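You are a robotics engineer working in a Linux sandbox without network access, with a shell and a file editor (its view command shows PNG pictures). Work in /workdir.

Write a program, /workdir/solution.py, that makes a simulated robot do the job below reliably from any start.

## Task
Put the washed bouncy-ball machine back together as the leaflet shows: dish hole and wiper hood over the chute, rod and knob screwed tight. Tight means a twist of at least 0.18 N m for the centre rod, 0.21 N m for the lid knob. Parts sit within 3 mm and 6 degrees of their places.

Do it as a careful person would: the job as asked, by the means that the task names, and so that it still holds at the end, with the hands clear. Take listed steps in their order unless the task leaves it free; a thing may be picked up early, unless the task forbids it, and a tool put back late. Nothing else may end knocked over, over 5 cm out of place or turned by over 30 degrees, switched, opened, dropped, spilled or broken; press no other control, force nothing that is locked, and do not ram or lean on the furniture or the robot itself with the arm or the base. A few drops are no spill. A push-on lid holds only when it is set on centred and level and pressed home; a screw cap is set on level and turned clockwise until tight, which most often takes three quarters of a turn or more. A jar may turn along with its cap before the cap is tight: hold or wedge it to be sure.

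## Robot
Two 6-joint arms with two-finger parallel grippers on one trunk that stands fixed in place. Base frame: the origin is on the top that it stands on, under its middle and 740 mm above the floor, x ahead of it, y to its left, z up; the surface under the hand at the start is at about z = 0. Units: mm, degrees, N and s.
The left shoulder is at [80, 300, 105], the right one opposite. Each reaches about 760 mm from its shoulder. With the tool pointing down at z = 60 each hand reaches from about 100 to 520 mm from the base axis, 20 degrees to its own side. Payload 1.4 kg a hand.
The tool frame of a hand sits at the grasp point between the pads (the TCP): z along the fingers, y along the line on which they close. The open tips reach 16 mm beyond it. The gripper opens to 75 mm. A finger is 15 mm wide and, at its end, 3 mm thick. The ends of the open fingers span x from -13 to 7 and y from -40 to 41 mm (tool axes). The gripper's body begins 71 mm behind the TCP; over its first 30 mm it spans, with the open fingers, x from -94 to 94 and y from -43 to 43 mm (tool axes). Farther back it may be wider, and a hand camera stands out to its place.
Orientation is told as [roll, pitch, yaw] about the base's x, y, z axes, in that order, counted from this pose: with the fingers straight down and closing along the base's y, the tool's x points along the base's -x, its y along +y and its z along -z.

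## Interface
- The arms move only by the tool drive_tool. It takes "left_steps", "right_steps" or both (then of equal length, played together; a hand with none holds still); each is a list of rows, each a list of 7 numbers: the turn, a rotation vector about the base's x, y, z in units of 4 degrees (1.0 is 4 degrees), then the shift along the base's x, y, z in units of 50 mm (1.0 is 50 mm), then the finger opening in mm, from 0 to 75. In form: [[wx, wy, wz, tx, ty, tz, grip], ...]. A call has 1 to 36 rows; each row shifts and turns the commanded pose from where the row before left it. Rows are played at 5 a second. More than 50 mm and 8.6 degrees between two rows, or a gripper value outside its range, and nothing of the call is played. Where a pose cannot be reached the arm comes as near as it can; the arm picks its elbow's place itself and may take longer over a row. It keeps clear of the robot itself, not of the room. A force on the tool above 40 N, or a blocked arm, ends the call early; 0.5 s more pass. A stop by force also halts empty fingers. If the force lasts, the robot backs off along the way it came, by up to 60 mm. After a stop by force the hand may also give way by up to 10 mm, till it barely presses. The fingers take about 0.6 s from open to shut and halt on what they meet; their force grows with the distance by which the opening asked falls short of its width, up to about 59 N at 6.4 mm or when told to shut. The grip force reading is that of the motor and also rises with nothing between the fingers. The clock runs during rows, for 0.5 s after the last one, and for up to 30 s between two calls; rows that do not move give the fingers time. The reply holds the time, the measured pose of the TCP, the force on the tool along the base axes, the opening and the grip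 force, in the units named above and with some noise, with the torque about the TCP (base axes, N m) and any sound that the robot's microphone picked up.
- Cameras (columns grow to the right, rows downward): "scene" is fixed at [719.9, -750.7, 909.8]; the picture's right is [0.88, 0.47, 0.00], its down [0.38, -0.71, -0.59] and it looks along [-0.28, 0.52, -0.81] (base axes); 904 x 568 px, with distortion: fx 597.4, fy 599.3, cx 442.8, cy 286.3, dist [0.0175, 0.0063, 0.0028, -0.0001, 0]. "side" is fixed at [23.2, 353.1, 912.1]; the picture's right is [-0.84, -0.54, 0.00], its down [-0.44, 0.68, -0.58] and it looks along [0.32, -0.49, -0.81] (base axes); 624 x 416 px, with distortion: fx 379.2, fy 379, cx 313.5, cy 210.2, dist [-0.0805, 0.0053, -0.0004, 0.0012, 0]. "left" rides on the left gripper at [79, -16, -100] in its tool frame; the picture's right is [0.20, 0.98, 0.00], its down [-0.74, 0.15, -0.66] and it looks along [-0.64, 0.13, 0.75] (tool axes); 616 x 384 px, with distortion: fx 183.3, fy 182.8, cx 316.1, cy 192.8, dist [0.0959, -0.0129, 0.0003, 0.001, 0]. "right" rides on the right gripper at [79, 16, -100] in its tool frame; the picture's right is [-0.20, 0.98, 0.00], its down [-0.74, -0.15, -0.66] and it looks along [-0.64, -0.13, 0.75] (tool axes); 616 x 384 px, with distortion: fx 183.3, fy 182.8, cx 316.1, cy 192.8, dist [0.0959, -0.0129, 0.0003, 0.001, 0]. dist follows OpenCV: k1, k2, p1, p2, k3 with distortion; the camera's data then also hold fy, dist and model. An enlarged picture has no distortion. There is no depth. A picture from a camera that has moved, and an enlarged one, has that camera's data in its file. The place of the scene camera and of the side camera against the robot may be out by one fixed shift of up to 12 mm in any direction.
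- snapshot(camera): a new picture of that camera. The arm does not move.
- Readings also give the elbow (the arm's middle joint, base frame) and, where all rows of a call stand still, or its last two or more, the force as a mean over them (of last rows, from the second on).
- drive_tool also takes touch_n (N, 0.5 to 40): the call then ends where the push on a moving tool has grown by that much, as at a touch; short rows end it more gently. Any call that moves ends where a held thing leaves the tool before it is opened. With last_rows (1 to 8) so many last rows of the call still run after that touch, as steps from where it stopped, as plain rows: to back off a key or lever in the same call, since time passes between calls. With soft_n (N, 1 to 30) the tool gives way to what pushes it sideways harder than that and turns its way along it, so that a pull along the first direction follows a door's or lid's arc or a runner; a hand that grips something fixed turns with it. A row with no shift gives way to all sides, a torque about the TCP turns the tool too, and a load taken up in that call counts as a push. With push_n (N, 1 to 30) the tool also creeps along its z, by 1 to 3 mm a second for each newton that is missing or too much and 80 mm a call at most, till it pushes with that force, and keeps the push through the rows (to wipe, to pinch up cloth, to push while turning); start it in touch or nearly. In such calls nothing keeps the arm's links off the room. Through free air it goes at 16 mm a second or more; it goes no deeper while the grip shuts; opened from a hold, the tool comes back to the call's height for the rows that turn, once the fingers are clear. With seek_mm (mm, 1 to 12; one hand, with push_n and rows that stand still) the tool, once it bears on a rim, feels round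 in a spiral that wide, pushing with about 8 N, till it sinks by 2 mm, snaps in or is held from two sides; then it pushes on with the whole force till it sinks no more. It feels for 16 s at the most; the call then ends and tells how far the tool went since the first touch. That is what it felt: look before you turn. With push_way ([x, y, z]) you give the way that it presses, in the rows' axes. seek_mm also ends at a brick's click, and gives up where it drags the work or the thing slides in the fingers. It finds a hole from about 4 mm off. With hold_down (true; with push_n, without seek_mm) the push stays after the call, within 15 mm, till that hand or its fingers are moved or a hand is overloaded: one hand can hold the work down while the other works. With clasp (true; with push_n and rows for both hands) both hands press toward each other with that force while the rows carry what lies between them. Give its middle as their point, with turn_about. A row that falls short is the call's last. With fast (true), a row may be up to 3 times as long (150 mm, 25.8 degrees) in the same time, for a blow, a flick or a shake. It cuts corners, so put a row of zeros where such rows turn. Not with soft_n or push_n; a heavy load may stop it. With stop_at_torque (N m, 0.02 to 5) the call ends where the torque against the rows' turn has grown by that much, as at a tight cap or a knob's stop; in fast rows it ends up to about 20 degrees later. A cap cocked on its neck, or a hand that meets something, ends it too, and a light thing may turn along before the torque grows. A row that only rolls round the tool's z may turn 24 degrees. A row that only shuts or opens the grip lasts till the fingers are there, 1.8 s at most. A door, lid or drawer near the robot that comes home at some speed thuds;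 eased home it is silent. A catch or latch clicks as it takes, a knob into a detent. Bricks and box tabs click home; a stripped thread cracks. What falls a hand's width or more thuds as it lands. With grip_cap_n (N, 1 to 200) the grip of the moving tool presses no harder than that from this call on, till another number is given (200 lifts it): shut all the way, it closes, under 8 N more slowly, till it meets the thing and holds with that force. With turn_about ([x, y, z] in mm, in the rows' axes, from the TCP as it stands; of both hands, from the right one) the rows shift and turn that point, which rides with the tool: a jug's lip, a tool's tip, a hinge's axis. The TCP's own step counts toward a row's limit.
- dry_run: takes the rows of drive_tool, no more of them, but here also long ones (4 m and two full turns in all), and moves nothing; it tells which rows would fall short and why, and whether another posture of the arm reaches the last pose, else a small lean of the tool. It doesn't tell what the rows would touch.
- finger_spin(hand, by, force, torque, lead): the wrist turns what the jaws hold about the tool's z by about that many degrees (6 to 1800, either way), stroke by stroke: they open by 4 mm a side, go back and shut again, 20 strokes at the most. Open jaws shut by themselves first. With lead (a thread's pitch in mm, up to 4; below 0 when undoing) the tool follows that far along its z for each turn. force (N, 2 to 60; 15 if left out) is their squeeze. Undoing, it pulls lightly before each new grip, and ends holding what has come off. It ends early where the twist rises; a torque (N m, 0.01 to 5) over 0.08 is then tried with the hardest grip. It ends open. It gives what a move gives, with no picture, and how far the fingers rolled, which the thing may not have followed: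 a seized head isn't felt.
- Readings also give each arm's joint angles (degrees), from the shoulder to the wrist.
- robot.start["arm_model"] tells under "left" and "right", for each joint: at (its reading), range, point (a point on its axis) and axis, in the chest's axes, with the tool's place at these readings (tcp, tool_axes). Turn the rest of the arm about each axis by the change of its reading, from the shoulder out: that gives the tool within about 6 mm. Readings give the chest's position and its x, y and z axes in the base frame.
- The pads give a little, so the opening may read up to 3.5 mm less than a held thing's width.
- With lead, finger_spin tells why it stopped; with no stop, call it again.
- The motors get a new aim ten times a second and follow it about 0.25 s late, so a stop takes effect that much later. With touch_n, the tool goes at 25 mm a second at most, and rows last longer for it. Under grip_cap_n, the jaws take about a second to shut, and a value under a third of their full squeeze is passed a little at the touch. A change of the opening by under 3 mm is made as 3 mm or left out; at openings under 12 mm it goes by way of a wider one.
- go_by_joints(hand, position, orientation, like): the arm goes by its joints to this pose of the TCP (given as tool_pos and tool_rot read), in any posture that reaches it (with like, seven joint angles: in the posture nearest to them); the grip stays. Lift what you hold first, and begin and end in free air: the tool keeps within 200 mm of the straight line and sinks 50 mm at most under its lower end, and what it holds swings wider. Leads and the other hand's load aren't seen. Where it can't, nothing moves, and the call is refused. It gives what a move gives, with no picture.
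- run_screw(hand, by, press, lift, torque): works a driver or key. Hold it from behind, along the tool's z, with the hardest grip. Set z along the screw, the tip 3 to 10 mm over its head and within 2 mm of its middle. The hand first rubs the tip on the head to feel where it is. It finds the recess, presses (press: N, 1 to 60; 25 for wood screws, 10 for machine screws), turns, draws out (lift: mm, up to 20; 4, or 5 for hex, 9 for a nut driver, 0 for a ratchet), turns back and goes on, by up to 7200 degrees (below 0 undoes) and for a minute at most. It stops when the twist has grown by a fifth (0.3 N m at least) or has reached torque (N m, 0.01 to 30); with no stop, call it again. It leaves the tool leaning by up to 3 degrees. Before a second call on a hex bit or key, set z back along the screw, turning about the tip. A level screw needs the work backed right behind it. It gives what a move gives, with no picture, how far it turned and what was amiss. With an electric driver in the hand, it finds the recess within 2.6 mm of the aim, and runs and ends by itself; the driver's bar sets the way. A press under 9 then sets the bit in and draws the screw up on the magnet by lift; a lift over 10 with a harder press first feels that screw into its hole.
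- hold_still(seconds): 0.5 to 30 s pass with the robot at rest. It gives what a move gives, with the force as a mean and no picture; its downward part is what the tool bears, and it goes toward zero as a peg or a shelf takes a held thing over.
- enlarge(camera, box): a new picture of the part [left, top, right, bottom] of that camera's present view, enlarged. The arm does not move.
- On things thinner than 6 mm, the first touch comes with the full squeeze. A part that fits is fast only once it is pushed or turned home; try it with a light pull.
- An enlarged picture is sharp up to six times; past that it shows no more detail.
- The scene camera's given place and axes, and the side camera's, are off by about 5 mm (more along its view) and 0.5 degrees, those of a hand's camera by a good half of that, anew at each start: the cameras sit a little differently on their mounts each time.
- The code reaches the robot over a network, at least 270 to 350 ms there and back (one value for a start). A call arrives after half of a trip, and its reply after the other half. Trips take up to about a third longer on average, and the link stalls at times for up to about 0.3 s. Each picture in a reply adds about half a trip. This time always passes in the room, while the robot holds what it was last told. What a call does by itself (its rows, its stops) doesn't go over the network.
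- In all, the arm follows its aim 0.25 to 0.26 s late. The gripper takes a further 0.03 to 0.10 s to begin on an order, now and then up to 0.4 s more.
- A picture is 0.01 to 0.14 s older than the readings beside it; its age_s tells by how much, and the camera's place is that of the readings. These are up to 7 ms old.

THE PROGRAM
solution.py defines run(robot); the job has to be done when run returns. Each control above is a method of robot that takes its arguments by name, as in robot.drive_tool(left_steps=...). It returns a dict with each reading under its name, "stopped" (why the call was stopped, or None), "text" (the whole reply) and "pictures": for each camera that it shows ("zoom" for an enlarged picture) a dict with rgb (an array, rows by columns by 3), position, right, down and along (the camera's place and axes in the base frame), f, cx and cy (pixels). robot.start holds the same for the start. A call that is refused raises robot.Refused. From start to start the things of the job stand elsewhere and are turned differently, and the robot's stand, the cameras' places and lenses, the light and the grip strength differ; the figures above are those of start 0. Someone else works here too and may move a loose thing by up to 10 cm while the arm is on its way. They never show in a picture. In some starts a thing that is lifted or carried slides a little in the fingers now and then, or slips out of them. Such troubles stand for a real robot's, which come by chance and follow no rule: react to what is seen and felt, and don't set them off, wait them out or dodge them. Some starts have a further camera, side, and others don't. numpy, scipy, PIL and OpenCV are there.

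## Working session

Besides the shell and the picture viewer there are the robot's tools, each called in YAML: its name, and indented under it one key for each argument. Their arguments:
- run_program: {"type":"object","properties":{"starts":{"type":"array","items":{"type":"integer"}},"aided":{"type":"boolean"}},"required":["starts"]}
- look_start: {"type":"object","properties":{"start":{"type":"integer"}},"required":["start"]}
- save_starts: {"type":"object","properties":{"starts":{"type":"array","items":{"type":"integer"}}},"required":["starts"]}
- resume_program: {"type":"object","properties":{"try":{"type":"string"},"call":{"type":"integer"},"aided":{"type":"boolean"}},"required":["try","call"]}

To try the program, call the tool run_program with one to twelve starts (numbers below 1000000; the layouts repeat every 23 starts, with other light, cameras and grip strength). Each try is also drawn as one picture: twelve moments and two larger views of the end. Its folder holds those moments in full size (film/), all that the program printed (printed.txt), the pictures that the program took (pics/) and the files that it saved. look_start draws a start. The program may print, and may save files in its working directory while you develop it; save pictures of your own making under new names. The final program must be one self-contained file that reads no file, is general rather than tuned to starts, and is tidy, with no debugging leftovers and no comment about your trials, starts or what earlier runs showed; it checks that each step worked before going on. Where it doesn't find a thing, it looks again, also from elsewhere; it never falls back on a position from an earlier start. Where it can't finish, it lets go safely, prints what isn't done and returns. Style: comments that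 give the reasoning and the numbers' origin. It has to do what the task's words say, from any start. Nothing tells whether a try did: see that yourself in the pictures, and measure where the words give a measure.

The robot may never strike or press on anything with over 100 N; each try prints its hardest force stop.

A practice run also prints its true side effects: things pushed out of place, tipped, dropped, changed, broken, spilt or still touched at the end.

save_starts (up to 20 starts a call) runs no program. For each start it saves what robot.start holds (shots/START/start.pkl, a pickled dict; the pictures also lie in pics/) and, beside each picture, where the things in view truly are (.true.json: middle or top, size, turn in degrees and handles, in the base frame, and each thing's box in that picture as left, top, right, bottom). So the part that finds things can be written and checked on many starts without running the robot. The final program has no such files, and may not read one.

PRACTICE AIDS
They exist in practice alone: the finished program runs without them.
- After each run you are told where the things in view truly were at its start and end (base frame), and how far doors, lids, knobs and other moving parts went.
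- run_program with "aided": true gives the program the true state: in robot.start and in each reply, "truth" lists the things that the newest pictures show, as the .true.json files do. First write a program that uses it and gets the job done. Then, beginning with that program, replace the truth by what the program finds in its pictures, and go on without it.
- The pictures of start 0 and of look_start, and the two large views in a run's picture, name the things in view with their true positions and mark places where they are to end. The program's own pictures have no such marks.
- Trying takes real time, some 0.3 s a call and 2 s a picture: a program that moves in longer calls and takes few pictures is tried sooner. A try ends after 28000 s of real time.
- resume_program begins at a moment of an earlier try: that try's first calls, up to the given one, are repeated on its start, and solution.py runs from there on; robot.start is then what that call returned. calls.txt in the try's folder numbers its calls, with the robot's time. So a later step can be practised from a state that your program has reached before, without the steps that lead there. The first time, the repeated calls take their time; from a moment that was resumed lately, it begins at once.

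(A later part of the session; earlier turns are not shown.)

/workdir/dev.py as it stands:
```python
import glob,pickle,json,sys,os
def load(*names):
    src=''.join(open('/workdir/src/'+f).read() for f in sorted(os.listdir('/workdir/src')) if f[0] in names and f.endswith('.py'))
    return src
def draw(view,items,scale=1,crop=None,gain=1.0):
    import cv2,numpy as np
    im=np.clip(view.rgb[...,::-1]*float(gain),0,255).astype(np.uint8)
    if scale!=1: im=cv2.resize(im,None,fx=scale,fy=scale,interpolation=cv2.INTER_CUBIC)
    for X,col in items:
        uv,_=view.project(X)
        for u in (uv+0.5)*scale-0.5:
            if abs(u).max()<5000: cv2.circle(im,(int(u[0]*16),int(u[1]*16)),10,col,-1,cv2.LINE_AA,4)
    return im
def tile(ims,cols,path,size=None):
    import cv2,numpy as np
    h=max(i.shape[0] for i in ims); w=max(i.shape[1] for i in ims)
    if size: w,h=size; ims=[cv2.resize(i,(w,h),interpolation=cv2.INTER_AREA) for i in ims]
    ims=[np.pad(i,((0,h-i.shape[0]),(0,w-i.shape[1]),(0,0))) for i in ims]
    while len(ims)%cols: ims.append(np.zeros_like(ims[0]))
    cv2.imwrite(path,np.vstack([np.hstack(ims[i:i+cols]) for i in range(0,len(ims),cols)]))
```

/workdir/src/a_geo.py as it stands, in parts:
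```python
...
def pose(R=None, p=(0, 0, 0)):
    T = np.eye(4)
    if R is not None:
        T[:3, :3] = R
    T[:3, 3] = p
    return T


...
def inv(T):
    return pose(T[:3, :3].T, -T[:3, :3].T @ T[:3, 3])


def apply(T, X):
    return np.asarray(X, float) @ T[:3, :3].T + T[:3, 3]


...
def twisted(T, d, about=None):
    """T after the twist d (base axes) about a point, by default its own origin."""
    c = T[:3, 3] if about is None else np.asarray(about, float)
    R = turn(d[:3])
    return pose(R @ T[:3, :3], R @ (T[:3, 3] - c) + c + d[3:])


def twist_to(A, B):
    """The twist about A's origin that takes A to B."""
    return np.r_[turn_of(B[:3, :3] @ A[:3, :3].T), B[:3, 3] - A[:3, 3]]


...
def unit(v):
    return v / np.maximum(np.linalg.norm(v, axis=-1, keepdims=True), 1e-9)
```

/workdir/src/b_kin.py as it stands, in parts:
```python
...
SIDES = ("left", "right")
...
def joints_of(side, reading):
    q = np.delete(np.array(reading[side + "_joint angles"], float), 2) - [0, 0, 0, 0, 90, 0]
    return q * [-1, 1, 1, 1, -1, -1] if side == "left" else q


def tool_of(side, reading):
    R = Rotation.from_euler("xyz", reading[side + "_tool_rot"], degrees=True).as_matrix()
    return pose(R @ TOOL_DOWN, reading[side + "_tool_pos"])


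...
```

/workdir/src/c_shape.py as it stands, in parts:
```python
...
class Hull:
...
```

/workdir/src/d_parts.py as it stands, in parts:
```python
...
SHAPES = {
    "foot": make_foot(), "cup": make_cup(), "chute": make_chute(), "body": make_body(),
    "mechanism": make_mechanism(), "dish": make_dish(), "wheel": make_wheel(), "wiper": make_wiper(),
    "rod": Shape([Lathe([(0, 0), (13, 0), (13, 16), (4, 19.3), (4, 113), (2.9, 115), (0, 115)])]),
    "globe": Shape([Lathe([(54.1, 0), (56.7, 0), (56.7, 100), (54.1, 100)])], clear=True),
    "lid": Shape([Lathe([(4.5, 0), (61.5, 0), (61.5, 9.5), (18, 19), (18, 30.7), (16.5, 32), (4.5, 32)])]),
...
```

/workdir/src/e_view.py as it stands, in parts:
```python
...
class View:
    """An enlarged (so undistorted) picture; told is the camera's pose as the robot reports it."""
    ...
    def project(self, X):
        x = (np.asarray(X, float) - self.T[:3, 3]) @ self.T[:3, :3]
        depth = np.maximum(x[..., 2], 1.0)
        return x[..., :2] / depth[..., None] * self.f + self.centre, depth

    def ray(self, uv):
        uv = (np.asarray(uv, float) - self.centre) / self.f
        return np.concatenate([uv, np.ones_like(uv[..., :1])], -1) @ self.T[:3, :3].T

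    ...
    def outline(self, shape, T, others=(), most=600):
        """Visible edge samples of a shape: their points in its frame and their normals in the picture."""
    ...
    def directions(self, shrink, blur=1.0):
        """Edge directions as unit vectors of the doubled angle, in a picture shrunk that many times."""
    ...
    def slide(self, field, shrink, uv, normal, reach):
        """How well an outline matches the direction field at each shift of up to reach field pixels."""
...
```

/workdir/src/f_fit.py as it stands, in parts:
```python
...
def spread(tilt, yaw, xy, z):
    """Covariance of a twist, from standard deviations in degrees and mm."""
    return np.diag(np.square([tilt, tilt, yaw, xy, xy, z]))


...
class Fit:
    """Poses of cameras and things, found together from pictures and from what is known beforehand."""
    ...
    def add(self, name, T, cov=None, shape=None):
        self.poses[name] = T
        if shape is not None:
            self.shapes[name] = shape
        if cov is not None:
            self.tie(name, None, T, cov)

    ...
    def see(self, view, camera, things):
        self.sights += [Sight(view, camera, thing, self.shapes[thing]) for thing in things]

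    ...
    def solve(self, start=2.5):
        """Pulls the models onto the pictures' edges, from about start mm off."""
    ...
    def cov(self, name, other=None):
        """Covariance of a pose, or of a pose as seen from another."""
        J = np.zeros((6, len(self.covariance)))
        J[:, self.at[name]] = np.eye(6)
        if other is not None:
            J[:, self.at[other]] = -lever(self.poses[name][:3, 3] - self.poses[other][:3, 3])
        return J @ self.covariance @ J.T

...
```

```bash
cd /workdir; cat src/g_room.py; cat /tmp/prog.py; cat data0.py
```

```text
# ---------------------------------------------------------------- keeping clear
# The robot is taken as balls (x, y, z, radius), sized from enlarged pictures of it.

def ball_row(a, b, radius, count):
    return np.c_[np.linspace(a, b, count), np.full(count, float(radius))]


def finger_balls():
    """One finger, its gripping face at y = 0. Rows: z, x of the slanted back edge, thickness."""
    rows = ((14, -6, 3.5), (10.5, -9.5, 4), (7, -13, 4.5), (3, -17, 5), (-2, -22, 6), (-7, -27, 7), (-13, -33, 9),
            (-20, -41, 11), (-29, -51, 15), (-40, -70, 20), (-54, -93, 24))
    return np.vstack([ball_row((7.5 - t / 2, t / 2, z), (back + t / 2, t / 2, z), 0.55 * t,
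                               int((7.5 - back - t) / (0.85 * t)) + 2) for z, back, t in rows])


FINGER = finger_balls()
LINK_BALLS = {
    1: ball_row((0, 0, 0), (0, 0, 264), 42, 7),
    2: np.vstack([ball_row((-10, 0, 10), (-50, 0, 50), 50, 2), ball_row((-60, 0, 90), (-60, 0, 245), 38, 5)]),
    3: np.array([[-35.0, 0, 30, 38], [-65, 0, 74, 44]]),
    4: ball_row((0, 0, -5), (0, 0, 20), 35, 2),
}
CAMERA_Y = {"left": -17.0, "right": 17.0}


def hand_balls(side, width):
    palm = [ball_row((-82, y, -74), (-4, y, -74), 15, 5) for y in (-30, -10, 10, 30)]
    y = CAMERA_Y[side]
    return np.vstack([(FINGER + [0, width / 2, 0, 0]) * [1, s, 1, 1] for s in (1, -1)] + palm + [
        ball_row((-44, 0, -100), (-44, 0, -125), 33, 2), [[-82, 0, -95, 19]],
        ball_row((-8, 0.3 * y, -116), (70, y, -110), 8, 8), [[86, y, -108, 19]]])


def cover(shape, gap=14.0):
    """Small balls all over a shape's surface."""
    if not hasattr(shape, "balls"):
        grid = np.stack(np.meshgrid(*[np.linspace(a, b, int((b - a) / 4) + 2)
                                      for a, b in zip(shape.low, shape.high)]), -1).reshape(-1, 3)
        pts = np.vstack([shape.pts, grid[np.abs(shape.distance(grid)) < 2]])
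        pts = pts[np.unique(np.floor(pts / gap), axis=0, return_index=True)[1]]
        shape.balls = np.c_[pts, np.full(len(pts), 3.0)]
    return shape.balls


def carried(T, balls):
    """Balls moved by poses (..., 4, 4)."""
    centres = balls[:, :3] @ np.swapaxes(T[..., :3, :3], -1, -2) + T[..., None, :3, 3]
    return np.concatenate([centres, np.broadcast_to(balls[:, 3:], centres.shape[:-1] + (1,))], -1)


def gap_to(shape, T, balls, enough=40.0):
    """Least distance from each set of balls (..., n, 4) to a shape; exact only below enough."""
    X = (balls[..., :3] - T[:3, 3]) @ T[:3, :3]
    d = (np.abs(X - shape.middle) - (shape.high - shape.low) / 2).max(-1) - balls[..., 3]
    near = d < enough
    if near.any():
        d[near] = shape.distance(X[near]) - balls[..., 3][near]
    return d.min(-1)


def gap_between(a, b):
    d = np.linalg.norm(a[..., :, None, :3] - b[..., None, :, :3], axis=-1) - a[..., :, None, 3] - b[..., None, :, 3]
    return d.min((-1, -2))


def arm_balls(side, q):
    frames = chain(side, q)
    coarse_hand = np.array([[-44.0, 0, -70, 75], [-10, 0, -20, 50], [60, 0, -110, 45]])
    return np.concatenate([carried(frames[k], b) for k, b in LINK_BALLS.items()] + [carried(frames[6], coarse_hand)], -2)


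def pillar(radius, top):
    return Shape([Lathe([(0, 0), (radius, 0), (radius, top), (0, top)])])


# The camera mast stands on the base's origin and leans back; each arm stands on a short pillar.
FIXTURES = {"mast": (Shape(pillar(48, 110).solids + [box(-400, 25, -28, 28, 0, 900)]), np.eye(4)),
            **{side + " base": (pillar(48, 140), flat(*BASE[side][:2])) for side in SIDES}}


class Space:
    """Where one arm may be, given the things in the room, its grip and what it carries."""

    def __init__(self, side, things, width, other_q=None, load=None):
        self.side, self.things = side, {**FIXTURES, **things}
        self.hand = hand_balls(side, width)
        self.other = None if other_q is None else arm_balls(SIDES[side == "left"], other_q)
        self.load = load
        if load is not None:
            self.hand = np.vstack([self.hand, carried(load[1], cover(load[0]))])

    def gap(self, q, enough=40.0):
        """Least distance to anything, for joint angles (..., 6)."""
        q = np.atleast_2d(q)
        frames = chain(self.side, q)
        hand = carried(frames[6], self.hand)
        links = {k: carried(frames[k], b) for k, b in LINK_BALLS.items()}
        wrist = np.concatenate([hand, links[3], links[4]], -2)
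        whole = np.concatenate([wrist, links[1], links[2]], -2)
        d = (wrist[..., 2] - wrist[..., 3]).min(-1)
        low, high = (whole[..., :3] - whole[..., 3:]).min(-2), (whole[..., :3] + whole[..., 3:]).max(-2)
        for name, (shape, T) in self.things.items():
            corners = apply(T, shape.corners)
            near = ((low < corners.max(0) + enough) & (high > corners.min(0) - enough)).all(-1)
            if near.any():
                balls = wrist if name == self.side + " base" else whole
                d[near] = np.minimum(d[near], gap_to(shape, T, balls[near], enough))
        outer = hand[:, 2 * len(FINGER)::2]
        d = np.minimum(d, gap_between(outer, np.concatenate([links[1], links[2][:, :5]], -2)) + 10)
        if self.other is not None:
            d = np.minimum(d, gap_between(np.concatenate([outer, arm_balls(self.side, q)], -2), self.other) - 5)
        return d

    def free_line(self, a, b, margin):
        """Is the straight way in joint angles free? margin(q) is the distance to be kept at q."""
        sweep = np.abs(b - a) @ [9, 9, 7, 4.5, 3.5, 2.5]  # mm that a degree of each joint moves the hand, at most
        q = np.linspace(a, b, int(sweep / 14) + 2)
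        for part in (q[2::5], q):
            if len(part) and (self.gap(part) < margin(part)).any():
                return False
            if self.load is not None and ((chain(self.side, part)[6] @ self.load[1])[:, 2, 2] < self.upright).any():
                return False
        return True

    def route(self, a, b, keep=25.0):
        """Joint angles of the corners of a free way from a to b, or None."""
        rng = np.random.default_rng(0)
        ends = np.array([a, b])
        end_gap, end_at = self.gap(ends), chain(self.side, ends)[6][:, :3, 3]
        if self.load is not None:
            self.upright = min(0.8, (chain(self.side, ends)[6] @ self.load[1])[:, 2, 2].min() - 0.05)

        def margin(q):
            # Near either end the way may be as tight as that end is.
            far = np.linalg.norm(chain(self.side, q)[6][:, None, :3, 3] - end_at, axis=-1)
            return np.minimum(keep, (np.minimum(0.8 * end_gap, end_gap - 1) + 0.12 * far).min(-1))

        if self.free_line(a, b, margin):
            return [a, b]
        # Two trees of free lines, grown from the ends toward samples round the straight way, till they meet.
        length = lambda d: np.abs(d) @ [1, 1, 0.8, 0.5, 0.4, 0.25]
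        low, high = JOINT_RANGE[self.side]
        trees = [[[a]], [[b]]]
        for wide in np.repeat([12, 25, 45], 2):
            via = a + rng.uniform(-0.1, 1.1, (150, 1)) * (b - a) + rng.normal(size=(150, 6)) * wide * [0.7, 1, 1, 1, 0.8, 0.8]
            via = np.clip(via, low + [4, 50, 35, 4, 4, 4], high - 4)
            via = via[self.gap(via) > keep + 5]
            for v in sorted(via, key=lambda v: length(v - a) + length(v - b))[:25]:
                ways = []
                for tree in trees:
                    tries = sorted(tree[1:], key=lambda way: length(way[-1] - v))[:1]
                    way = next((way for way in tree[:1] + tries if self.free_line(way[-1], v, margin)), None)
                    if way is not None:
                        tree.append(way + [v])
                        ways.append(way)
                if len(ways) == 2:
                    return ways[0] + [v] + ways[1][::-1]
        return None
import pickle
NAMES={'machine foot':'foot','coin cup':'cup','ball chute':'chute','machine body':'body','coin mechanism':'mechanism','hopper dish':'dish','pocket wheel':'wheel','wiper plate':'wiper','clear globe':'globe','machine lid':'lid','centre rod':'rod','lid knob':'knob'}
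def run(robot):
    r=robot.start; out=[]; log=open('log.txt','w'); rng=np.random.default_rng(1); t0=time.time()
    things={}
    for t in r['truth']:
        n=NAMES.get(t['name']); T=flat(*t['centre'][:2],0,t['yaw'])
        if n: things[n]=(SHAPES[n],T@flat(0,{'foot':8,'wiper':4.6}.get(n,0)))
        elif 'leaflet' in t['name']: things['leaflet']=(Shape([prism('x',[(-97,0),(-5,268),(97,268),(97,0)],-212,212),box(-2000,2000,90,400,0,2000)]),T)
        else: things[t['name']]=(Shape([box(*np.outer(t['size'],[-.5,.5]).ravel())]),raised(T,t['centre'][2]))
    def rows_to(A,B,grip,step=30,ang=6):
        d=twist_to(A,B); n=int(max(1,np.ceil(max(norm(d[:3])/ang,norm(d[3:])/step))))
        return [list(d[:3]/n/4)+list(d[3:]/n/50)+[grip]]*n
    def clean(): return {k:v for k,v in r.items() if k not in('pictures','truth','arm_model')}
    def space(side): return Space(side,things,75,joints_of(SIDES[side=='left'],r))
    def goq(side,q,grip=75):
        nonlocal r
        t=time.time(); way=space(side).route(joints_of(side,r),q,40); print('route',time.time()-t,way and len(way),file=log)
        if way is None: return False
        rows=[]; A=tool_of(side,r)
        for a,b in zip(way,way[1:]):
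            for x in np.linspace(a,b,int((np.abs(b-a)*[1.3,1.3,1.3,1,1,.8]).max()/5)+2)[1:]:
                B=chain(side,x)[-1]; rows+=rows_to(A,B,grip,49,8.5); A=B
        rows+=[[0]*6+[grip]]*2; t=time.time(); n=len(rows)
        while rows:
            r=robot.drive_tool(**{side+'_steps':rows[:36]}); rows=rows[36:]
        print('move',n,time.time()-t,r['stopped'],(joints_of(side,r)-q).round(1),file=log)
        return True
    def shot(side,tag,box=[0,0,616,384],**k):
        p=robot.enlarge(camera=side,box=box); out.append(dict(side=side,tag=tag,pic=p['pictures']['zoom'],r=clean(),**k))
    X=np.array([T[:3,3] for n,(s,T) in things.items() if n in ('foot','cup','body','wheel','lid','wiper','dish')])
    for side in SIDES:
        v=View(side,r['pictures'][side]) if 'pictures' in r and side in r['pictures'] else View(side,robot.start['pictures'][side])
        mount=inv(tool_of(side,robot.start))@v.told
        for g in (75,40,10):
            r=robot.drive_tool(**{side+'_steps':[[0]*6+[g]]*3}); shot(side,'finger',[196,110,436,260])
        Q=rng.uniform([-70,-30,30,-30,-60,-110],[70,70,150,85,60,110],(3000,6)); Ts=chain(side,Q)[-1]; C=Ts@mount
        x=np.einsum('nij,nki->nkj',C[:,:3,:3],X[None]-C[:,None,:3,3]); u=x[...,:2]/np.maximum(x[...,2:],1)
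        vis=(np.abs(u[...,0])<1.3)&(u[...,1]>-.85)&(u[...,1]<np.where(np.abs(u[...,0])>.7,.6,-.15))&(np.linalg.norm(x,axis=-1)<480)
        Q=Q[vis.sum(1)>=3]; Q=Q[space(side).gap(Q,60)>55][:16]
        q=joints_of(side,r); Q=list(Q)
        while Q:
            k=np.argmin([np.abs(a-q).sum() for a in Q]); q=Q.pop(k)
            if not goq(side,q): continue
            shot(side,'pose',cmd=q)
            if len(Q)%4==0:
                for s in (1,-1):
                    if goq(side,q+s*np.array([2,-1,-1,2,3,3])) and goq(side,q): shot(side,'again',cmd=q)
        # small steps
        for ax in range(3):
            for k in range(8):
                row=[0]*6+[75]; row[3+ax]=(1 if k<4 else -1)*1/50
                r=robot.drive_tool(**{side+'_steps':[row]}); shot(side,'step',ax=ax,k=k)
        goq(side,np.array([25 if side=='left' else -25,-10,75,75,0,0.]))
    pickle.dump((out,things),open('arm.pkl','wb'),protocol=4) if 0 else pickle.dump((out,{n:T for n,(s,T) in things.items()}),open('arm.pkl','wb'))
    print(time.time()-t0)
import dev,glob,pickle,os,json
exec(dev.load(*'abcef'))
np.set_printoptions(precision=2,suppress=True,linewidth=200)
NAMES={'machine foot':'foot','coin cup':'cup','ball chute':'chute','machine body':'body','coin mechanism':'mech','hopper dish':'dish','pocket wheel':'wheel','wiper plate':'wiper','clear globe':'globe','machine lid':'lid','centre rod':'rod','lid knob':'knob'}
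cams=pickle.load(open('cams0.pkl','rb'))
D={}
for f in sorted(glob.glob('runs/00[45]*/zooms.pkl')):
    st=f.split('/')[1]; Z=pickle.load(open(f,'rb')); foot=[z[2] for z in Z if z[0]=='machine foot'][0]
    for z in Z:
        v=View(z[1],z[3]); v.T=cams[st,z[1]]; t=z[2] or foot
        v.reading=z[4] if len(z)>4 else None
        D.setdefault(NAMES.get(z[0],z[0]),[]).append((st,v,flat(*t['centre'][:2],0,t['yaw'])))
def ortho(v,T,axis,level,lim,px,gain=1,grid=10):
    (a0,a1),(b0,b1)=lim
    A,B=np.meshgrid(np.arange(a0,a1,1/px),np.arange(b1,b0,-1/px))
    X=np.insert(np.dstack([A,B]),'xyz'.index(axis),level,axis=2)
    uv,_=v.project(apply(T,X))
    im=np.clip(cv2.remap(v.rgb[...,::-1].copy(),uv.astype(np.float32),None,cv2.INTER_CUBIC)*float(gain),0,255).astype(np.uint8)
    o=im.copy()
    for a in range(int(np.ceil(a0/grid))*grid,int(a1),grid):
        x=int(round((a-a0)*px)); cv2.line(o,(x,0),(x,o.shape[0]),(255,255,0),1)
    for b in range(int(np.ceil(b0/grid))*grid,int(b1),grid):
        y=int(round((b1-b)*px)); cv2.line(o,(0,y),(o.shape[1],y),(255,255,0),1)
    im=cv2.addWeighted(im,0.75,o,0.25,0)
    for a in range(int(np.ceil(a0/grid))*grid,int(a1),grid): cv2.putText(im,str(a),(int((a-a0)*px)-8,im.shape[0]-3),0,0.35,(0,255,255),1)
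    for b in range(int(np.ceil(b0/grid))*grid,int(b1),grid): cv2.putText(im,str(b),(0,int((b1-b)*px)+3),0,0.35,(0,255,255),1)
    return im
def best(n,dirn,k=0):
    L=sorted(D[n],key=lambda e:-(unit(apply(inv(e[2]),e[1].T[:3,3]))@unit(np.array(dirn,float)))*np.sqrt(e[1].f/norm(e[1].T[:3,3]-e[2][:3,3])))
    return L[k][1:]
def get(n,st,cam='scene'): return [e[1:] for e in D[n] if e[0].endswith('start%d'%st) and e[1].camera==cam][0]
```

View /workdir/start0/pics/000_scene.png

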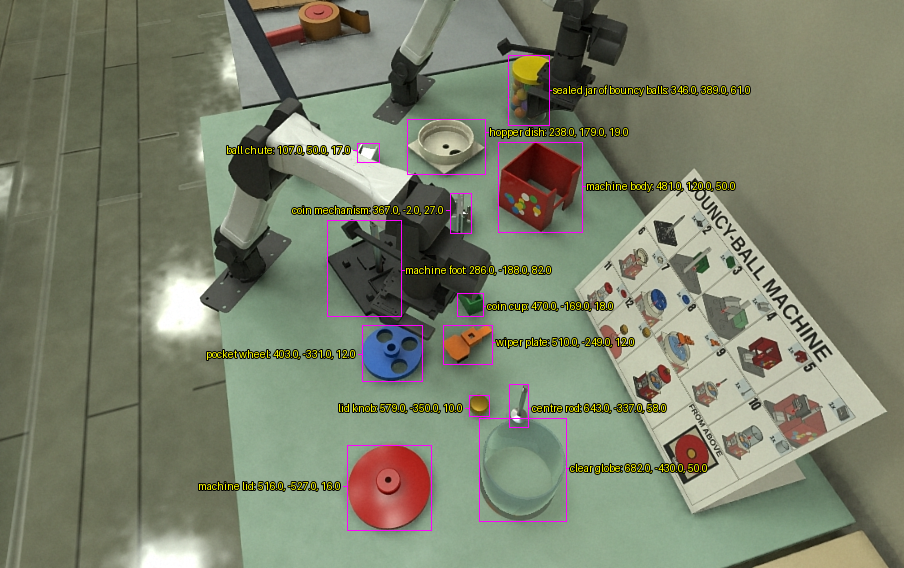

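```bash
cd /workdir; ls runs; for s in 1 10; do cat runs/007_start$s/log.txt | head -60; done; ls runs/007_start1 runs/007_start1/pics | head -30
```

```text
003_start18
004_start10
004_start14
004_start19
004_start22
005_start13
005_start16
005_start17
005_start5
005_start8
006_start0
007_start1
007_start10
007_start19
007_start21
route 0.20718908309936523 None
route 0.0626533031463623 3
move 17 1.6307415962219238 None [-0.   0.4 -0.2  0.  -0.2 -0. ]
route 0.007523775100708008 2
move 3 0.5746989250183105 None [-0.  -0.2  0.2  0.  -0.2 -0. ]
route 0.005120277404785156 2
move 3 0.5151972770690918 None [ 0.3 -0.  -0.5  0.2  0.4  0.5]
route 0.0071256160736083984 2
move 3 0.7158002853393555 None [-0.2 -0.3  0.5 -0.5 -0.1 -0.3]
route 0.007561206817626953 2
move 3 0.9734811782836914 None [-0.1  0.5  0.3 -0.1 -0.4 -0.3]
route 0.024908065795898438 2
move 17 1.7424824237823486 None [-0.5 -0.4  0.3  0.2 -0.2  0.1]
route 0.010549545288085938 2
move 7 1.302694320678711 None [ 0.4  0.2 -0.5  0.  -0.2 -0.1]
route 0.020688772201538086 2
move 13 1.9527013301849365 None [-0.4  0.5  0.  -0.   0.4 -0.4]
route 0.0991973876953125 4
move 37 3.8687081336975098 None [ 0.1 -0.2 -0.4  0.7  0.5  0.2]
route 0.007158041000366211 2
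move 3 0.6112501621246338 None [ 0.   0.8 -0.5  0.4 -0.5 -0.1]
route 0.006244182586669922 2
move 3 0.5271670818328857 None [ 0.4 -0.3 -0.2  0.2  0.6  0.6]
route 0.012808084487915039 2
move 3 0.705596923828125 None [ 0.  -0.7  0.1 -0.3  0.3  0.2]
route 0.007075309753417969 2
move 3 1.1436653137207031 None [-0.1  0.6  0.1 -0.2 -0.5 -0.5]
route 0.03488421440124512 2
move 25 3.104696750640869 None [-0.5  0.8 -0.7  0.  -0.4 -0.2]
route 0.012058496475219727 2
move 12 1.2735934257507324 None [-0.5 -0.1  0.2 -0.3 -0.2 -0.3]
route 0.07008671760559082 3
move 18 1.7633349895477295 None [-0.   0.3 -0.6  0.   0.3  0.4]
route 0.0108489990234375 2
move 9 1.325850486755371 None [ 0.1 -0.1  0.6  0.1  0.1 -0.5]
route 0.006067752838134766 2
move 3 0.5961565971374512 None [-0.5 -0.   0.   0.1 -0.4 -0.5]
route 0.005922555923461914 2
move 3 1.1114816665649414 None [ 0.2 -0.3 -0.4  0.1  0.1  0.5]
route 0.0057942867279052734 2
move 3 0.6332294940948486 None [-0.   0.5  0.1  0.  -0.1 -0.4]
route 0.005661964416503906 2
move 3 0.5702333450317383 None [-0.1 -0.   0.5 -0.5 -0.3  0.1]
route 0.008429527282714844 2
move 9 1.0316169261932373 None [ 0.4 -0.3 -0.7  0.7  0.3  0.6]
route 0.01748037338256836 2
move 11 1.2393038272857666 None [-0.5 -0.2  0.3 -0.  -0.5 -0.3]
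route 0.03768038749694824 2
move 16 1.871934413909912 None [ 0.3  0.2  0.2 -0.1  0.1 -0.2]
route 0.035781145095825195 2
move 29 3.207401752471924 None [-0.   0.6 -0.8  1.2 -0.1 -0.7]
route 0.00484919548034668 2
move 3 0.5930943489074707 None [-0.1  0.3  0.2 -0.4 -0.3 -0.1]
route 0.003673076629638672 2
move 3 0.5420231819152832 None [ 0.3 -0.6 -0.2  0.2  0.6  0.6]
route 0.006300210952758789 2
move 3 0.6474881172180176 None [ 0.2  0.5 -0.3  0.3  0.2  0.2]
route 0.007984399795532227 2
move 3 1.1075835227966309 None [-0.5  0.1  0.7 -0.5 -0.6 -0.9]
route 0.02050042152404785 2
move 16 1.9104771614074707 None [ 0.1  0.3 -0.1  0.  -0.4  0.2]
runs/007_start1:
arm.pkl
calls.txt
film
film.png
log.txt
pics
printed.txt
solution.py

runs/007_start1/pics:
000_left.json
000_left.png
000_right.json
000_right.png
000_scene.json
000_scene.png
000_side.json
000_side.png
002_zoom.json
002_zoom.png
004_zoom.json
004_zoom.png
007_zoom.json
007_zoom.png
009_zoom.json
009_zoom.png
011_zoom.json
011_zoom.png
013_zoom.json
```

```bash
cd /workdir; cat > /tmp/t.py <<'E'
import dev,pickle
exec(dev.load(*'abcdefg'))
np.set_printoptions(precision=2,suppress=True,linewidth=200)
for S in (1,10):
    out,TT=pickle.load(open(f'runs/007_start{S}/arm.pkl','rb'))
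    for side in SIDES:
        prev=None
        print(S,side)
        for o in out:
            if o['side']!=side: continue
            v=View(side,o['pic'])
            m=pose(np.array([[-0.2 if side=='right' else 0.2,0.98,0],[-0.74,-0.15 if side=='right' else .15,-0.66],[-0.64,-0.13 if side=='right' else .13,0.75]]).T,(79,16 if side=='right' else -16,-100))
            if prev is None: mount=inv(tool_of(side,o['r']))@v.told
            T=v.told@inv(mount)
            if o['tag']=='step': print(o['ax'],o['k'],twist_to(prev,T),joints_of(side,o['r']),np.array(o['r'][side+'_force']))
            prev=T
        if S==10: break
E
python3 - < /tmp/t.py
```

```text
1 left
0 0 [ 0.    0.01  0.03 -0.03  0.14  0.09] [-0.4 25.8 76.6 79.7  0.2 -0.4] [-0.8  0.6 -0.6]
0 1 [ 0.   -0.05 -0.01  1.59 -0.2  -0.33] [-0.4 26.1 76.2 79.7  0.2 -0.4] [-3.1  0.  -1.5]
0 2 [-0.   -0.05  0.04  0.17  0.35  0.46] [-0.4 26.1 76.1 79.8  0.2 -0.4] [-2.3  0.  -0.9]
0 3 [-0.    0.01 -0.02  0.69 -0.54 -0.42] [-0.4 26.3 75.9 79.8  0.2 -0.4] [-2.1  0.  -0.5]
0 4 [ 0.  -0.   0.   0.1  0.   0. ] [-0.4 26.3 75.9 79.8  0.2 -0.4] [-2.1  0.3 -0.7]
0 5 [ 0.   -0.03 -0.02 -0.05 -0.13 -0.07] [-0.5 26.2 75.9 79.7  0.2 -0.4] [5.4 0.1 1.6]
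0 6 [ 0.    0.04 -0.   -0.17  0.   -0.05] [-0.4 26.2 75.9 79.8  0.2 -0.4] [ 1.9 -0.9  0.3]
0 7 [-0.03  0.23  0.01 -1.01  0.37 -0.8 ] [-0.5 26.2 76.2 79.7  0.2 -0.4] [ 8.4 -0.4  2.7]
1 0 [ 0.04  0.13  0.07 -1.05  0.56 -0.35] [-0.3 26.2 76.4 79.7  0.2 -0.4] [2.  0.  0.8]
1 1 [ 0.    0.    0.   -0.    0.01  0.  ] [-0.3 26.2 76.4 79.7  0.2 -0.4] [1.7 0.6 0.5]
1 2 [0.   0.04 0.04 0.11 0.85 0.24] [-0.2 26.2 76.4 79.8  0.2 -0.3] [ 1.  -0.4 -1. ]
1 3 [-0.01 -0.03  0.04  0.15  1.43 -0.16] [-0.  26.2 76.4 79.7  0.2 -0.1] [0.7 0.  0.7]
1 4 [ 0.   -0.    0.01 -0.    0.01  0.  ] [-0.  26.2 76.4 79.7  0.2 -0.1] [ 0.4 -0.4  0.2]
1 5 [-0.01 -0.03 -0.09 -0.21 -0.64  0.34] [-0.1 26.1 76.4 79.8  0.2 -0.2] [0.7 0.2 0.5]
1 6 [0. 0. 0. 0. 0. 0.] [-0.1 26.1 76.4 79.8  0.2 -0.2] [0.4 1.1 0.1]
1 7 [-0.    0.   -0.06  0.01 -0.38 -0.  ] [-0.2 26.1 76.4 79.8  0.2 -0.2] [1.2 0.9 0.4]
2 0 [-0.   -0.   -0.    0.   -0.01  0.  ] [-0.2 26.1 76.4 79.8  0.2 -0.2] [ 1.1  0.1 -0.5]
2 1 [ 0.    0.15 -0.04 -0.76 -0.44  0.31] [-0.2 26.1 76.4 79.9  0.2 -0.2] [ 0.5  0.  -0.4]
2 2 [ 0.01  0.11 -0.   -0.39  0.22  0.97] [-0.2 26.1 76.2 80.2  0.2 -0.2] [-0.6  0.4 -1.2]
2 3 [-0.02 -0.13 -0.01  0.63 -0.34  1.26] [-0.3 26.1 75.9 80.4  0.2 -0.2] [2.3 0.3 0.7]
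2 4 [ 0.   -0.08  0.01  0.25 -0.39 -0.09] [-0.3 26.1 75.9 80.3  0.2 -0.3] [2.  0.2 0.2]
2 5 [ 0.01  0.05 -0.   -0.59 -0.37 -0.76] [-0.4 26.1 76.1 80.1  0.2 -0.3] [2.8 0.9 0.7]
2 6 [-0.01  0.05  0.01  0.2  -0.21 -1.27] [-0.4 26.  76.4 79.9  0.2 -0.4] [2.3 0.3 0.6]
2 7 [ 0.    0.    0.05 -0.01  0.26 -0.  ] [-0.3 26.  76.4 79.9  0.2 -0.3] [2.5 0.1 0.3]
1 right
0 0 [ 0.04  0.11 -0.35 -0.1   0.15  1.29] [ 61.4  26.7  79.6  57.   17.1 101.8] [-0.5 -1.8 -1.1]
0 1 [ 0.11 -0.07 -0.1   1.61  0.21  0.5 ] [ 61.3  26.8  79.3  57.   17.1 101.7] [-0.7 -1.7  0.2]
0 2 [ 0.  -0.  -0.   0.   0.1  0. ] [ 61.3  26.8  79.3  57.   17.1 101.8] [-0.9 -1.9 -0.3]
0 3 [-0.05  0.02 -0.06  0.62 -0.56 -0.07] [ 61.2  26.8  79.3  57.   17.1 101.7] [-0.5 -0.7  0.1]
0 4 [-0.   -0.   -0.01 -0.   -0.01  0.  ] [ 61.2  26.8  79.3  57.   17.1 101.7] [-0.9 -0.8  0. ]
0 5 [ 0.02 -0.02  0.1  -0.68  0.58  0.2 ] [ 61.4  26.9  79.3  57.1  17.2 101.8] [-3.1 -5.7 -2.9]
0 6 [ 0.04  0.03  0.01 -0.83  0.47  0.02] [ 61.4  26.8  79.3  57.   17.2 101.9] [1.  0.3 0.8]
0 7 [-0.01  0.    0.   -0.   -0.01  0.01] [ 61.4  26.8  79.3  57.   17.2 101.8] [-0.3  0.4  0.4]
1 0 [ 0.04  0.01 -0.01 -0.53  0.54 -0.05] [ 61.5  26.9  79.3  57.1  17.1 101.9] [-1.9 -1.7 -0.6]
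1 1 [ 0.04 -0.02  0.02 -0.65  0.38 -0.01] [ 61.6  26.9  79.3  57.1  17.2 102. ] [-0.8 -1.7 -0.5]
1 2 [ 0.01 -0.01  0.01  0.12  1.03  1.  ] [ 61.7  27.1  78.7  57.4  17.2 102.1] [-1.  -2.7 -0.9]
1 3 [ 0.02 -0.02 -0.02  0.91  1.3  -0.19] [ 61.6  27.5  78.2  57.5  17.2 102.1] [-1.1 -3.  -0.5]
1 4 [-0.13  0.09 -0.04  0.03 -0.65 -1.4 ] [ 61.6  27.4  78.5  57.4  17.2 102.1] [0.1 1.7 1. ]
1 5 [-0.14  0.07 -0.01 -0.4  -0.9  -0.87] [ 61.6  27.4  78.7  57.4  17.2 102.1] [1.1 1.4 2.1]
1 6 [-0.19  0.11 -0.07 -0.02 -1.17 -2.27] [ 61.5  27.4  79.2  57.1  17.2 102. ] [1.6 3.3 0.3]
1 7 [ 0.05 -0.02  0.03 -0.34 -0.39  0.99] [ 61.5  27.1  79.4  57.1  17.2 102.1] [0.2 2.8 0.6]
2 0 [ 0.08 -0.05  0.   -0.33 -0.49  0.69] [ 61.5  26.9  79.5  57.1  17.2 102.1] [1.9 3.6 1. ]
2 1 [-0.14  0.07  0.06 -0.74 -0.32  0.04] [ 61.6  27.   79.4  57.4  17.2 102.1] [ 0.  -0.5 -0.9]
2 2 [ 0.03 -0.02 -0.01  0.22  0.33  1.3 ] [ 61.6  27.   79.1  57.6  17.2 102.1] [-0.3 -0.8 -1. ]
2 3 [-0.16  0.08  0.03 -0.59 -0.58 -0.06] [ 61.6  27.   79.1  57.8  17.2 102.1] [ 0.2 -0.8 -0.9]
2 4 [ 0.28 -0.14 -0.02  0.78  0.96  2.13] [ 61.6  26.9  78.7  57.8  17.2 102.1] [2.1 3.9 1.1]
2 5 [ 0.06 -0.03  0.02 -0.13  0.32 -0.31] [ 61.6  27.   78.8  57.7  17.2 102.1] [ 1.6  1.5 -0.1]
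2 6 [-0.15  0.07 -0.05  0.05 -1.09 -1.26] [ 61.5  26.9  79.1  57.6  17.2 102. ] [3.6 5.9 1.9]
2 7 [-0.05  0.03 -0.02  0.13 -0.2  -2.  ] [ 61.7  26.9  79.5  57.2  17.2 102.1] [ 0.3  1.8 -0.6]
10 left
0 0 [-0.   -0.03  0.02  0.24  0.23  0.14] [-0.4 25.9 73.6 81.6  0.2 -0.5] [-0.9 -0.9 -0.7]
0 1 [ 0.   -0.13 -0.02  1.24 -0.42  0.38] [-0.5 26.1 73.4 81.6  0.2 -0.5] [-1.7  0.2  1.1]
0 2 [-0.02 -0.03  0.    0.96 -0.13 -0.06] [-0.3 26.3 73.  81.8  0.2 -0.5] [-7.  -0.3 -3.2]
0 3 [ 0.01 -0.02  0.02  0.93  0.24  0.43] [-0.4 26.4 72.6 81.9  0.2 -0.5] [-2.5 -0.4 -2.2]
0 4 [-0. -0.  0.  0.  0.  0.] [-0.4 26.4 72.6 81.9  0.2 -0.5] [-1.1 -0.1 -0.6]
0 5 [-0.    0.38 -0.04 -1.66 -0.35 -1.51] [-0.6 26.4 73.  81.9  0.2 -0.5] [-6.9  0.6 -2.9]
0 6 [-0.   -0.02  0.01  0.13  0.11  0.02] [-0.4 26.4 73.1 81.8  0.2 -0.5] [-0.1 -1.  -0.1]
0 7 [ 0.01  0.26  0.04 -2.17  0.38 -0.54] [-0.5 26.2 73.6 81.7  0.2 -0.5] [8.8 0.2 3. ]
1 0 [-0.01 -0.06  0.02  0.4   0.7  -0.43] [-0.2 26.2 73.6 81.7  0.2 -0.4] [ 1.3 -0.9  1. ]
1 1 [ 0.03  0.02  0.01 -0.15  0.67  0.28] [-0.1 26.2 73.6 81.7  0.2 -0.3] [ 5.  -0.8  1.2]
1 2 [ 0.    0.    0.01 -0.01  0.22  0.1 ] [-0.1 26.2 73.6 81.8  0.2 -0.3] [-0.3 -0.3  0.3]
1 3 [-0.01 -0.01  0.07  0.19  1.78 -0.09] [ 0.2 26.2 73.6 81.8  0.2 -0.1] [-0.2 -1.3 -0.4]
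1 4 [-0.   -0.09 -0.07  0.28 -0.49 -0.18] [-0.1 26.2 73.6 81.6  0.2 -0.1] [-0.4 -0.2 -0.1]
1 5 [-0.    0.   -0.01 -0.   -0.01 -0.  ] [ 0.1 26.2 73.6 81.6  0.2 -0.1] [ 1.3 -0.2  1.2]
1 6 [ 0.01 -0.02 -0.11 -0.04 -0.73  0.02] [-0.1 26.2 73.6 81.6  0.2 -0.1] [1.8 0.1 1.2]
1 7 [-0.    0.   -0.02 -0.1  -0.43 -0.01] [-0.1 26.2 73.7 81.6  0.2 -0.2] [ 2.  -0.3  0.6]
2 0 [-0.02  0.04 -0.01 -0.17 -0.15  0.94] [-0.1 26.2 73.4 81.9  0.2 -0.2] [-2.   0.3 -0.8]
2 1 [ 0.   -0.14  0.02  0.35 -0.27  1.29] [-0.1 26.2 73.1 82.1  0.2 -0.2] [-2.7  0.8 -1.8]
2 2 [ 0.01 -0.01 -0.01  0.12  0.    0.02] [-0.1 26.2 73.1 82.   0.2 -0.2] [ 0.   0.6 -0.5]
2 3 [-0.01  0.02 -0.01 -0.14  0.16  1.36] [-0.1 26.2 72.8 82.4  0.2 -0.2] [-8.3  0.3 -4. ]
2 4 [ 0.   -0.04  0.05  0.16  0.37 -0.05] [-0.1 26.2 72.8 82.3  0.2 -0.2] [ 0.7 -0.3 -1. ]
2 5 [-0.   -0.01 -0.03  0.02 -0.45 -0.29] [-0.2 26.2 72.9 82.2  0.2 -0.2] [1.8 0.7 1.6]
2 6 [-0.01  0.27  0.01 -1.09 -0.1  -2.16] [-0.2 26.1 73.4 81.9  0.2 -0.2] [ 1.7 -0.4  1.4]
2 7 [ 0.   -0.02 -0.    0.04  0.    0.03] [-0.2 26.2 73.4 82.   0.2 -0.2] [ 0.1  0.  -0.1]
```

```bash
cd /workdir; cat > armfit.py <<'E'
import dev,pickle,sys
exec(dev.load(*'abcdefg'))
np.set_printoptions(precision=2,suppress=True,linewidth=200)
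res={}
for S in (1,10,19,21):
    out,TT=pickle.load(open(f'runs/007_start{S}/arm.pkl','rb'))
    TT={n:T for n,T in TT.items() if n in SHAPES}
    F=Fit()
    for n,T in TT.items(): F.add(n,T,spread(0.02,0.4,0.35,0.05),SHAPES[n])
    views=[]
    for i,o in enumerate(out):
        if o['tag']=='finger': continue
        side=o['side']; v=View(side,o['pic'])
        tool=tool_of(side,o['r'])
        fing=np.array([[7,0,16],[-5,0,16],[-93,0,-71],[7,0,-71]],float)
        hs=[Hull([p+[0,s*y,0] for p in fing for y in (37.5,37.5+3+(16-p[2])*0.25)]) for s in(1,-1)]
        best=None
        for roll in (-4,-2,0,2,4):
            v.T=twisted(v.told,np.r_[v.told[:3,2]*roll,0,0,0])
            v.blockers=np.vstack([apply(tool,h.tris) for h in hs])
            UV,N=[],[]
            for n,T in TT.items():
                if n=='globe':continue
                p,nn=v.outline(SHAPES[n],T,most=150)
                UV.append(v.project(apply(T,p))[0]);N.append(nn)
            UV,N=np.vstack(UV),np.vstack(N)
            if len(UV)<50: break
            m=v.slide(v.directions(1,1.5),1,UV,N,25)
            k=np.unravel_index(m.argmax(),m.shape)
            if best is None or m.max()>best[0]:
                c=UV.mean(0); a=unit(v.ray(c+np.array(k[::-1])-25)); b=unit(v.ray(c))
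                best=(m.max(),twisted(v.T,np.r_[np.degrees(np.cross(a,b)),0,0,0]),roll,np.array(k[::-1])-25)
        if best is None: continue
        G=Fit()
        for n,T in TT.items(): G.add(n,T,spread(0.02,0.4,0.35,0.05),SHAPES[n])
        G.add('c',best[1],spread(3,3,8,8)); G.see(v,'c',TT); G.solve(6); G.solve(3)
        mt=sum(s.match*len(s.pts) for s in G.sights)/max(1,sum(len(s.pts) for s in G.sights))
        print(S,i,side,o['tag'],round(best[0],2),best[2],best[3],round(mt,2),twist_to(v.told,G.poses['c']),np.sqrt(np.diag(G.cov('c'))))
        if mt>0.45:
            F.add(i,G.poses['c'],spread(3,3,8,8)); F.see(v,i,[s.thing for s in G.sights if len(s.pts)]); views.append((i,v,o))
    F.solve(1.5)
    res[S]=[dict(side=o['side'],tag=o['tag'],told=v.told,T=F.poses[i],cov=F.cov(i),r=o['r'],cmd=o.get('cmd')) for i,v,o in views]
    res[S,'things']={n:F.poses[n] for n in TT}
    sys.stdout.flush()
pickle.dump(res,open('armfit.pkl','wb'))
E
time python3 armfit.py > /tmp/armfit.log; grep -v step /tmp/armfit.log | head -50; wc -l /tmp/armfit.log
```

```text
1 30 right pose 0.26 0 [-5  6] 0.73 [ 0.73  2.67  0.69  3.51 -2.67 -1.  ] [0.02 0.03 0.03 0.26 0.23 0.17]
1 31 right again 0.24 0 [-6  6] 0.72 [ 0.7   2.65  0.96  3.02 -2.16 -0.91] [0.02 0.03 0.03 0.27 0.24 0.18]
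1 32 right again 0.26 0 [-5  6] 0.73 [ 0.85  2.64  0.71  3.3  -2.85 -0.94] [0.02 0.03 0.03 0.26 0.23 0.17]
1 33 right pose 0.28 0 [-11  -3] 0.77 [ -0.32   2.35   1.92   2.76  -2.11 -10.31] [0.03 0.04 0.04 0.36 0.25 0.24]
1 34 right pose 0.27 0 [-8 -5] 0.76 [  0.35   2.65   1.72   2.18  -1.62 -11.61] [0.03 0.03 0.04 0.26 0.23 0.19]
1 35 right pose 0.24 2 [-10  -3] 0.77 [ -0.31   2.15   1.97   2.87  -2.24 -11.52] [0.03 0.03 0.04 0.25 0.19 0.18]
1 36 right pose 0.18 -2 [10 -3] 0.51 [-2.8   2.88  0.2   4.13 -4.   -6.15] [0.03 0.03 0.03 0.19 0.21 0.17]
1 37 right again 0.19 -4 [ 9 -1] 0.6 [-2.38  2.64  0.96  3.02 -7.04 -8.62] [0.02 0.03 0.03 0.19 0.2  0.15]
1 38 right again 0.2 -2 [10 -3] 0.5 [-2.73  2.98  0.15  3.58 -3.16 -5.47] [0.02 0.03 0.03 0.19 0.2  0.16]
10 30 right pose 0.29 -2 [1 2] 0.68 [-0.64 -0.81  0.88  0.18 -3.98 -1.07] [0.02 0.04 0.03 0.29 0.19 0.15]
10 31 right pose 0.3 -2 [-4  1] 0.69 [-0.47 -0.41  1.08  1.05 -2.34 -0.8 ] [0.02 0.04 0.03 0.32 0.21 0.21]
10 32 right again 0.29 -2 [-4  1] 0.69 [-0.43 -0.39  1.07  1.23 -2.46 -1.17] [0.02 0.04 0.03 0.32 0.21 0.22]
10 33 right again 0.28 -2 [-3  1] 0.69 [-0.4  -0.4   0.81  1.04 -3.3  -1.22] [0.02 0.04 0.03 0.32 0.21 0.21]
10 34 right pose 0.27 -2 [-3  2] 0.73 [-0.85 -0.32  0.55  1.48 -2.82 -0.79] [0.02 0.03 0.04 0.3  0.18 0.17]
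10 35 right pose 0.26 -2 [-7  3] 0.72 [-1.83 -0.58  0.41  2.12 -1.08  0.97] [0.03 0.05 0.04 0.35 0.2  0.24]
10 36 right pose 0.3 -2 [0 3] 0.69 [-2.1  -1.32  1.01  0.44 -1.5   1.28] [0.03 0.05 0.04 0.35 0.25 0.23]
10 37 right pose 0.36 0 [ 0 -2] 0.65 [-1.42 -0.65  0.09 -4.18  5.41 -0.41] [0.04 0.06 0.03 0.46 0.34 0.21]
10 38 right again 0.36 0 [ 0 -2] 0.65 [-1.46 -0.58  0.03 -3.71  5.87 -0.09] [0.04 0.06 0.03 0.46 0.35 0.21]
10 39 right again 0.36 0 [-1 -3] 0.65 [-1.33 -0.58 -0.2  -3.24  4.2  -0.86] [0.04 0.06 0.03 0.45 0.34 0.21]
19 3 left pose 0.28 2 [-10  -1] 0.75 [ 2.4  -0.68  0.9  -1.28  6.13  0.15] [0.02 0.04 0.03 0.25 0.22 0.19]
19 4 left pose 0.29 2 [-9 -2] 0.76 [ 1.8  -1.14  0.8  -2.81  4.45  2.29] [0.02 0.05 0.04 0.26 0.25 0.24]
19 5 left pose 0.32 2 [-6  1] 0.73 [ 1.52 -1.32  0.35 -2.83  2.21  8.81] [0.03 0.06 0.03 0.46 0.27 0.27]
19 6 left pose 0.3 0 [-3  8] 0.77 [ 1.66 -0.32  1.01  0.76  5.54  5.24] [0.04 0.05 0.05 0.49 0.32 0.34]
19 7 left again 0.3 0 [-4  9] 0.77 [ 1.77 -0.25  1.39  1.53  6.9   5.92] [0.04 0.04 0.05 0.49 0.31 0.34]
19 8 left again 0.31 0 [-3  8] 0.77 [ 1.55 -0.48  1.08 -0.67  7.07  4.81] [0.04 0.04 0.05 0.47 0.31 0.32]
19 9 left pose 0.21 0 [0 5] 0.64 [ 1.38 -0.53  1.02  0.3   0.92  8.69] [0.03 0.04 0.03 0.3  0.23 0.16]
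19 10 left pose 0.3 0 [-5 -4] 0.73 [ 1.56 -0.09  0.98 -6.68 -4.65 -3.49] [0.05 0.05 0.05 0.34 0.34 0.2 ]
19 11 left pose 0.28 -2 [-9 -5] 0.75 [ 2.    1.11  0.82 -1.59 -6.38  0.13] [0.05 0.05 0.04 0.38 0.33 0.16]
19 12 left pose 0.34 0 [-6 -3] 0.74 [ 1.91  0.94  0.5  -3.34 -5.83  0.84] [0.06 0.07 0.04 0.51 0.42 0.23]
19 13 left again 0.33 0 [-4 -4] 0.74 [ 1.83  0.97  0.79 -2.41 -3.74  0.57] [0.06 0.07 0.04 0.51 0.43 0.24]
19 14 left again 0.34 0 [-6 -3] 0.73 [ 1.89  1.    0.42 -3.22 -5.86  0.28] [0.06 0.07 0.04 0.5  0.41 0.23]
19 42 right pose 0.25 0 [ 5 -3] 0.65 [-0.5   2.61 -1.49  8.75 -3.41 -5.61] [0.05 0.06 0.04 0.36 0.31 0.21]
19 43 right again 0.24 2 [ 7 -7] 0.66 [-0.46  2.63 -1.54  9.03 -3.64 -5.02] [0.05 0.05 0.05 0.35 0.3  0.21]
19 44 right again 0.25 2 [ 6 -7] 0.66 [-0.31  2.7  -1.78  9.89 -5.98 -5.94] [0.05 0.06 0.05 0.36 0.3  0.2 ]
19 45 right pose 0.26 0 [8 5] 0.73 [-1.51  0.97 -1.81  5.34  1.38 -0.86] [0.02 0.04 0.03 0.24 0.26 0.18]
19 46 right pose 0.34 0 [8 9] 0.76 [-1.8   0.64 -1.66  5.14 -1.47 -2.12] [0.04 0.03 0.06 0.28 0.31 0.13]
19 47 right pose 0.42 2 [-3  8] 0.74 [-1.07  1.69 -1.39  1.24  1.19 -4.27] [0.04 0.05 0.06 0.37 0.28 0.2 ]
19 48 right pose 0.24 4 [-5  4] 0.49 [ 4.28  1.21 -1.43  7.17  2.23  0.  ] [0.03 0.04 0.03 0.27 0.29 0.18]
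19 49 right again 0.25 4 [-5  4] 0.48 [ 3.71  0.59 -1.63  4.72  4.53 -1.39] [0.03 0.04 0.03 0.27 0.29 0.19]
19 50 right again 0.25 4 [-5  3] 0.49 [ 3.98  0.67 -1.69  4.43  3.65 -1.4 ] [0.03 0.04 0.03 0.27 0.29 0.19]
21 3 left pose 0.22 2 [  2 -12] 0.63 [-0.38 -3.95  0.19 -8.47  0.68 -9.59] [0.02 0.03 0.03 0.31 0.23 0.18]
21 4 left pose 0.25 2 [13 -7] 0.68 [-0.15 -3.51 -0.04 -9.96  0.83 -3.8 ] [0.04 0.05 0.04 0.39 0.35 0.22]
21 5 left pose 0.31 0 [5 0] 0.63 [ -0.6   -3.2    0.23 -11.13   0.19  -2.17] [0.03 0.05 0.03 0.34 0.26 0.17]
21 6 left pose 0.31 0 [4 0] 0.68 [ -0.12  -3.25   0.04 -12.69  -0.54  -0.01] [0.05 0.06 0.03 0.4  0.38 0.21]
21 7 left again 0.31 0 [ 5 -1] 0.69 [ -0.12  -3.1    0.28 -10.9    0.52  -0.6 ] [0.04 0.06 0.03 0.4  0.37 0.21]
21 8 left again 0.31 0 [4 0] 0.67 [ -0.07  -3.2    0.04 -12.18  -0.97  -0.25] [0.05 0.06 0.03 0.4  0.37 0.21]
21 9 left pose 0.32 0 [6 0] 0.68 [ -0.61  -3.     0.56 -11.04   0.29  -1.48] [0.04 0.05 0.03 0.38 0.35 0.22]
21 10 left pose 0.3 0 [6 3] 0.64 [ -0.88  -3.12   0.45 -12.95   1.91   2.49] [0.04 0.06 0.03 0.42 0.36 0.19]
21 11 left pose 0.28 -2 [4 2] 0.66 [-1.64 -2.39  0.38 -9.88 -0.21  4.09] [0.04 0.05 0.04 0.32 0.32 0.22]
21 12 left pose 0.3 -2 [6 3] 0.7 [-1.65 -2.29  0.11 -8.94 -5.    3.92] [0.05 0.05 0.05 0.4  0.39 0.26]
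280 /tmp/armfit.log
real	2m41.791s
user	2m39.068s
sys	0m3.979s
```

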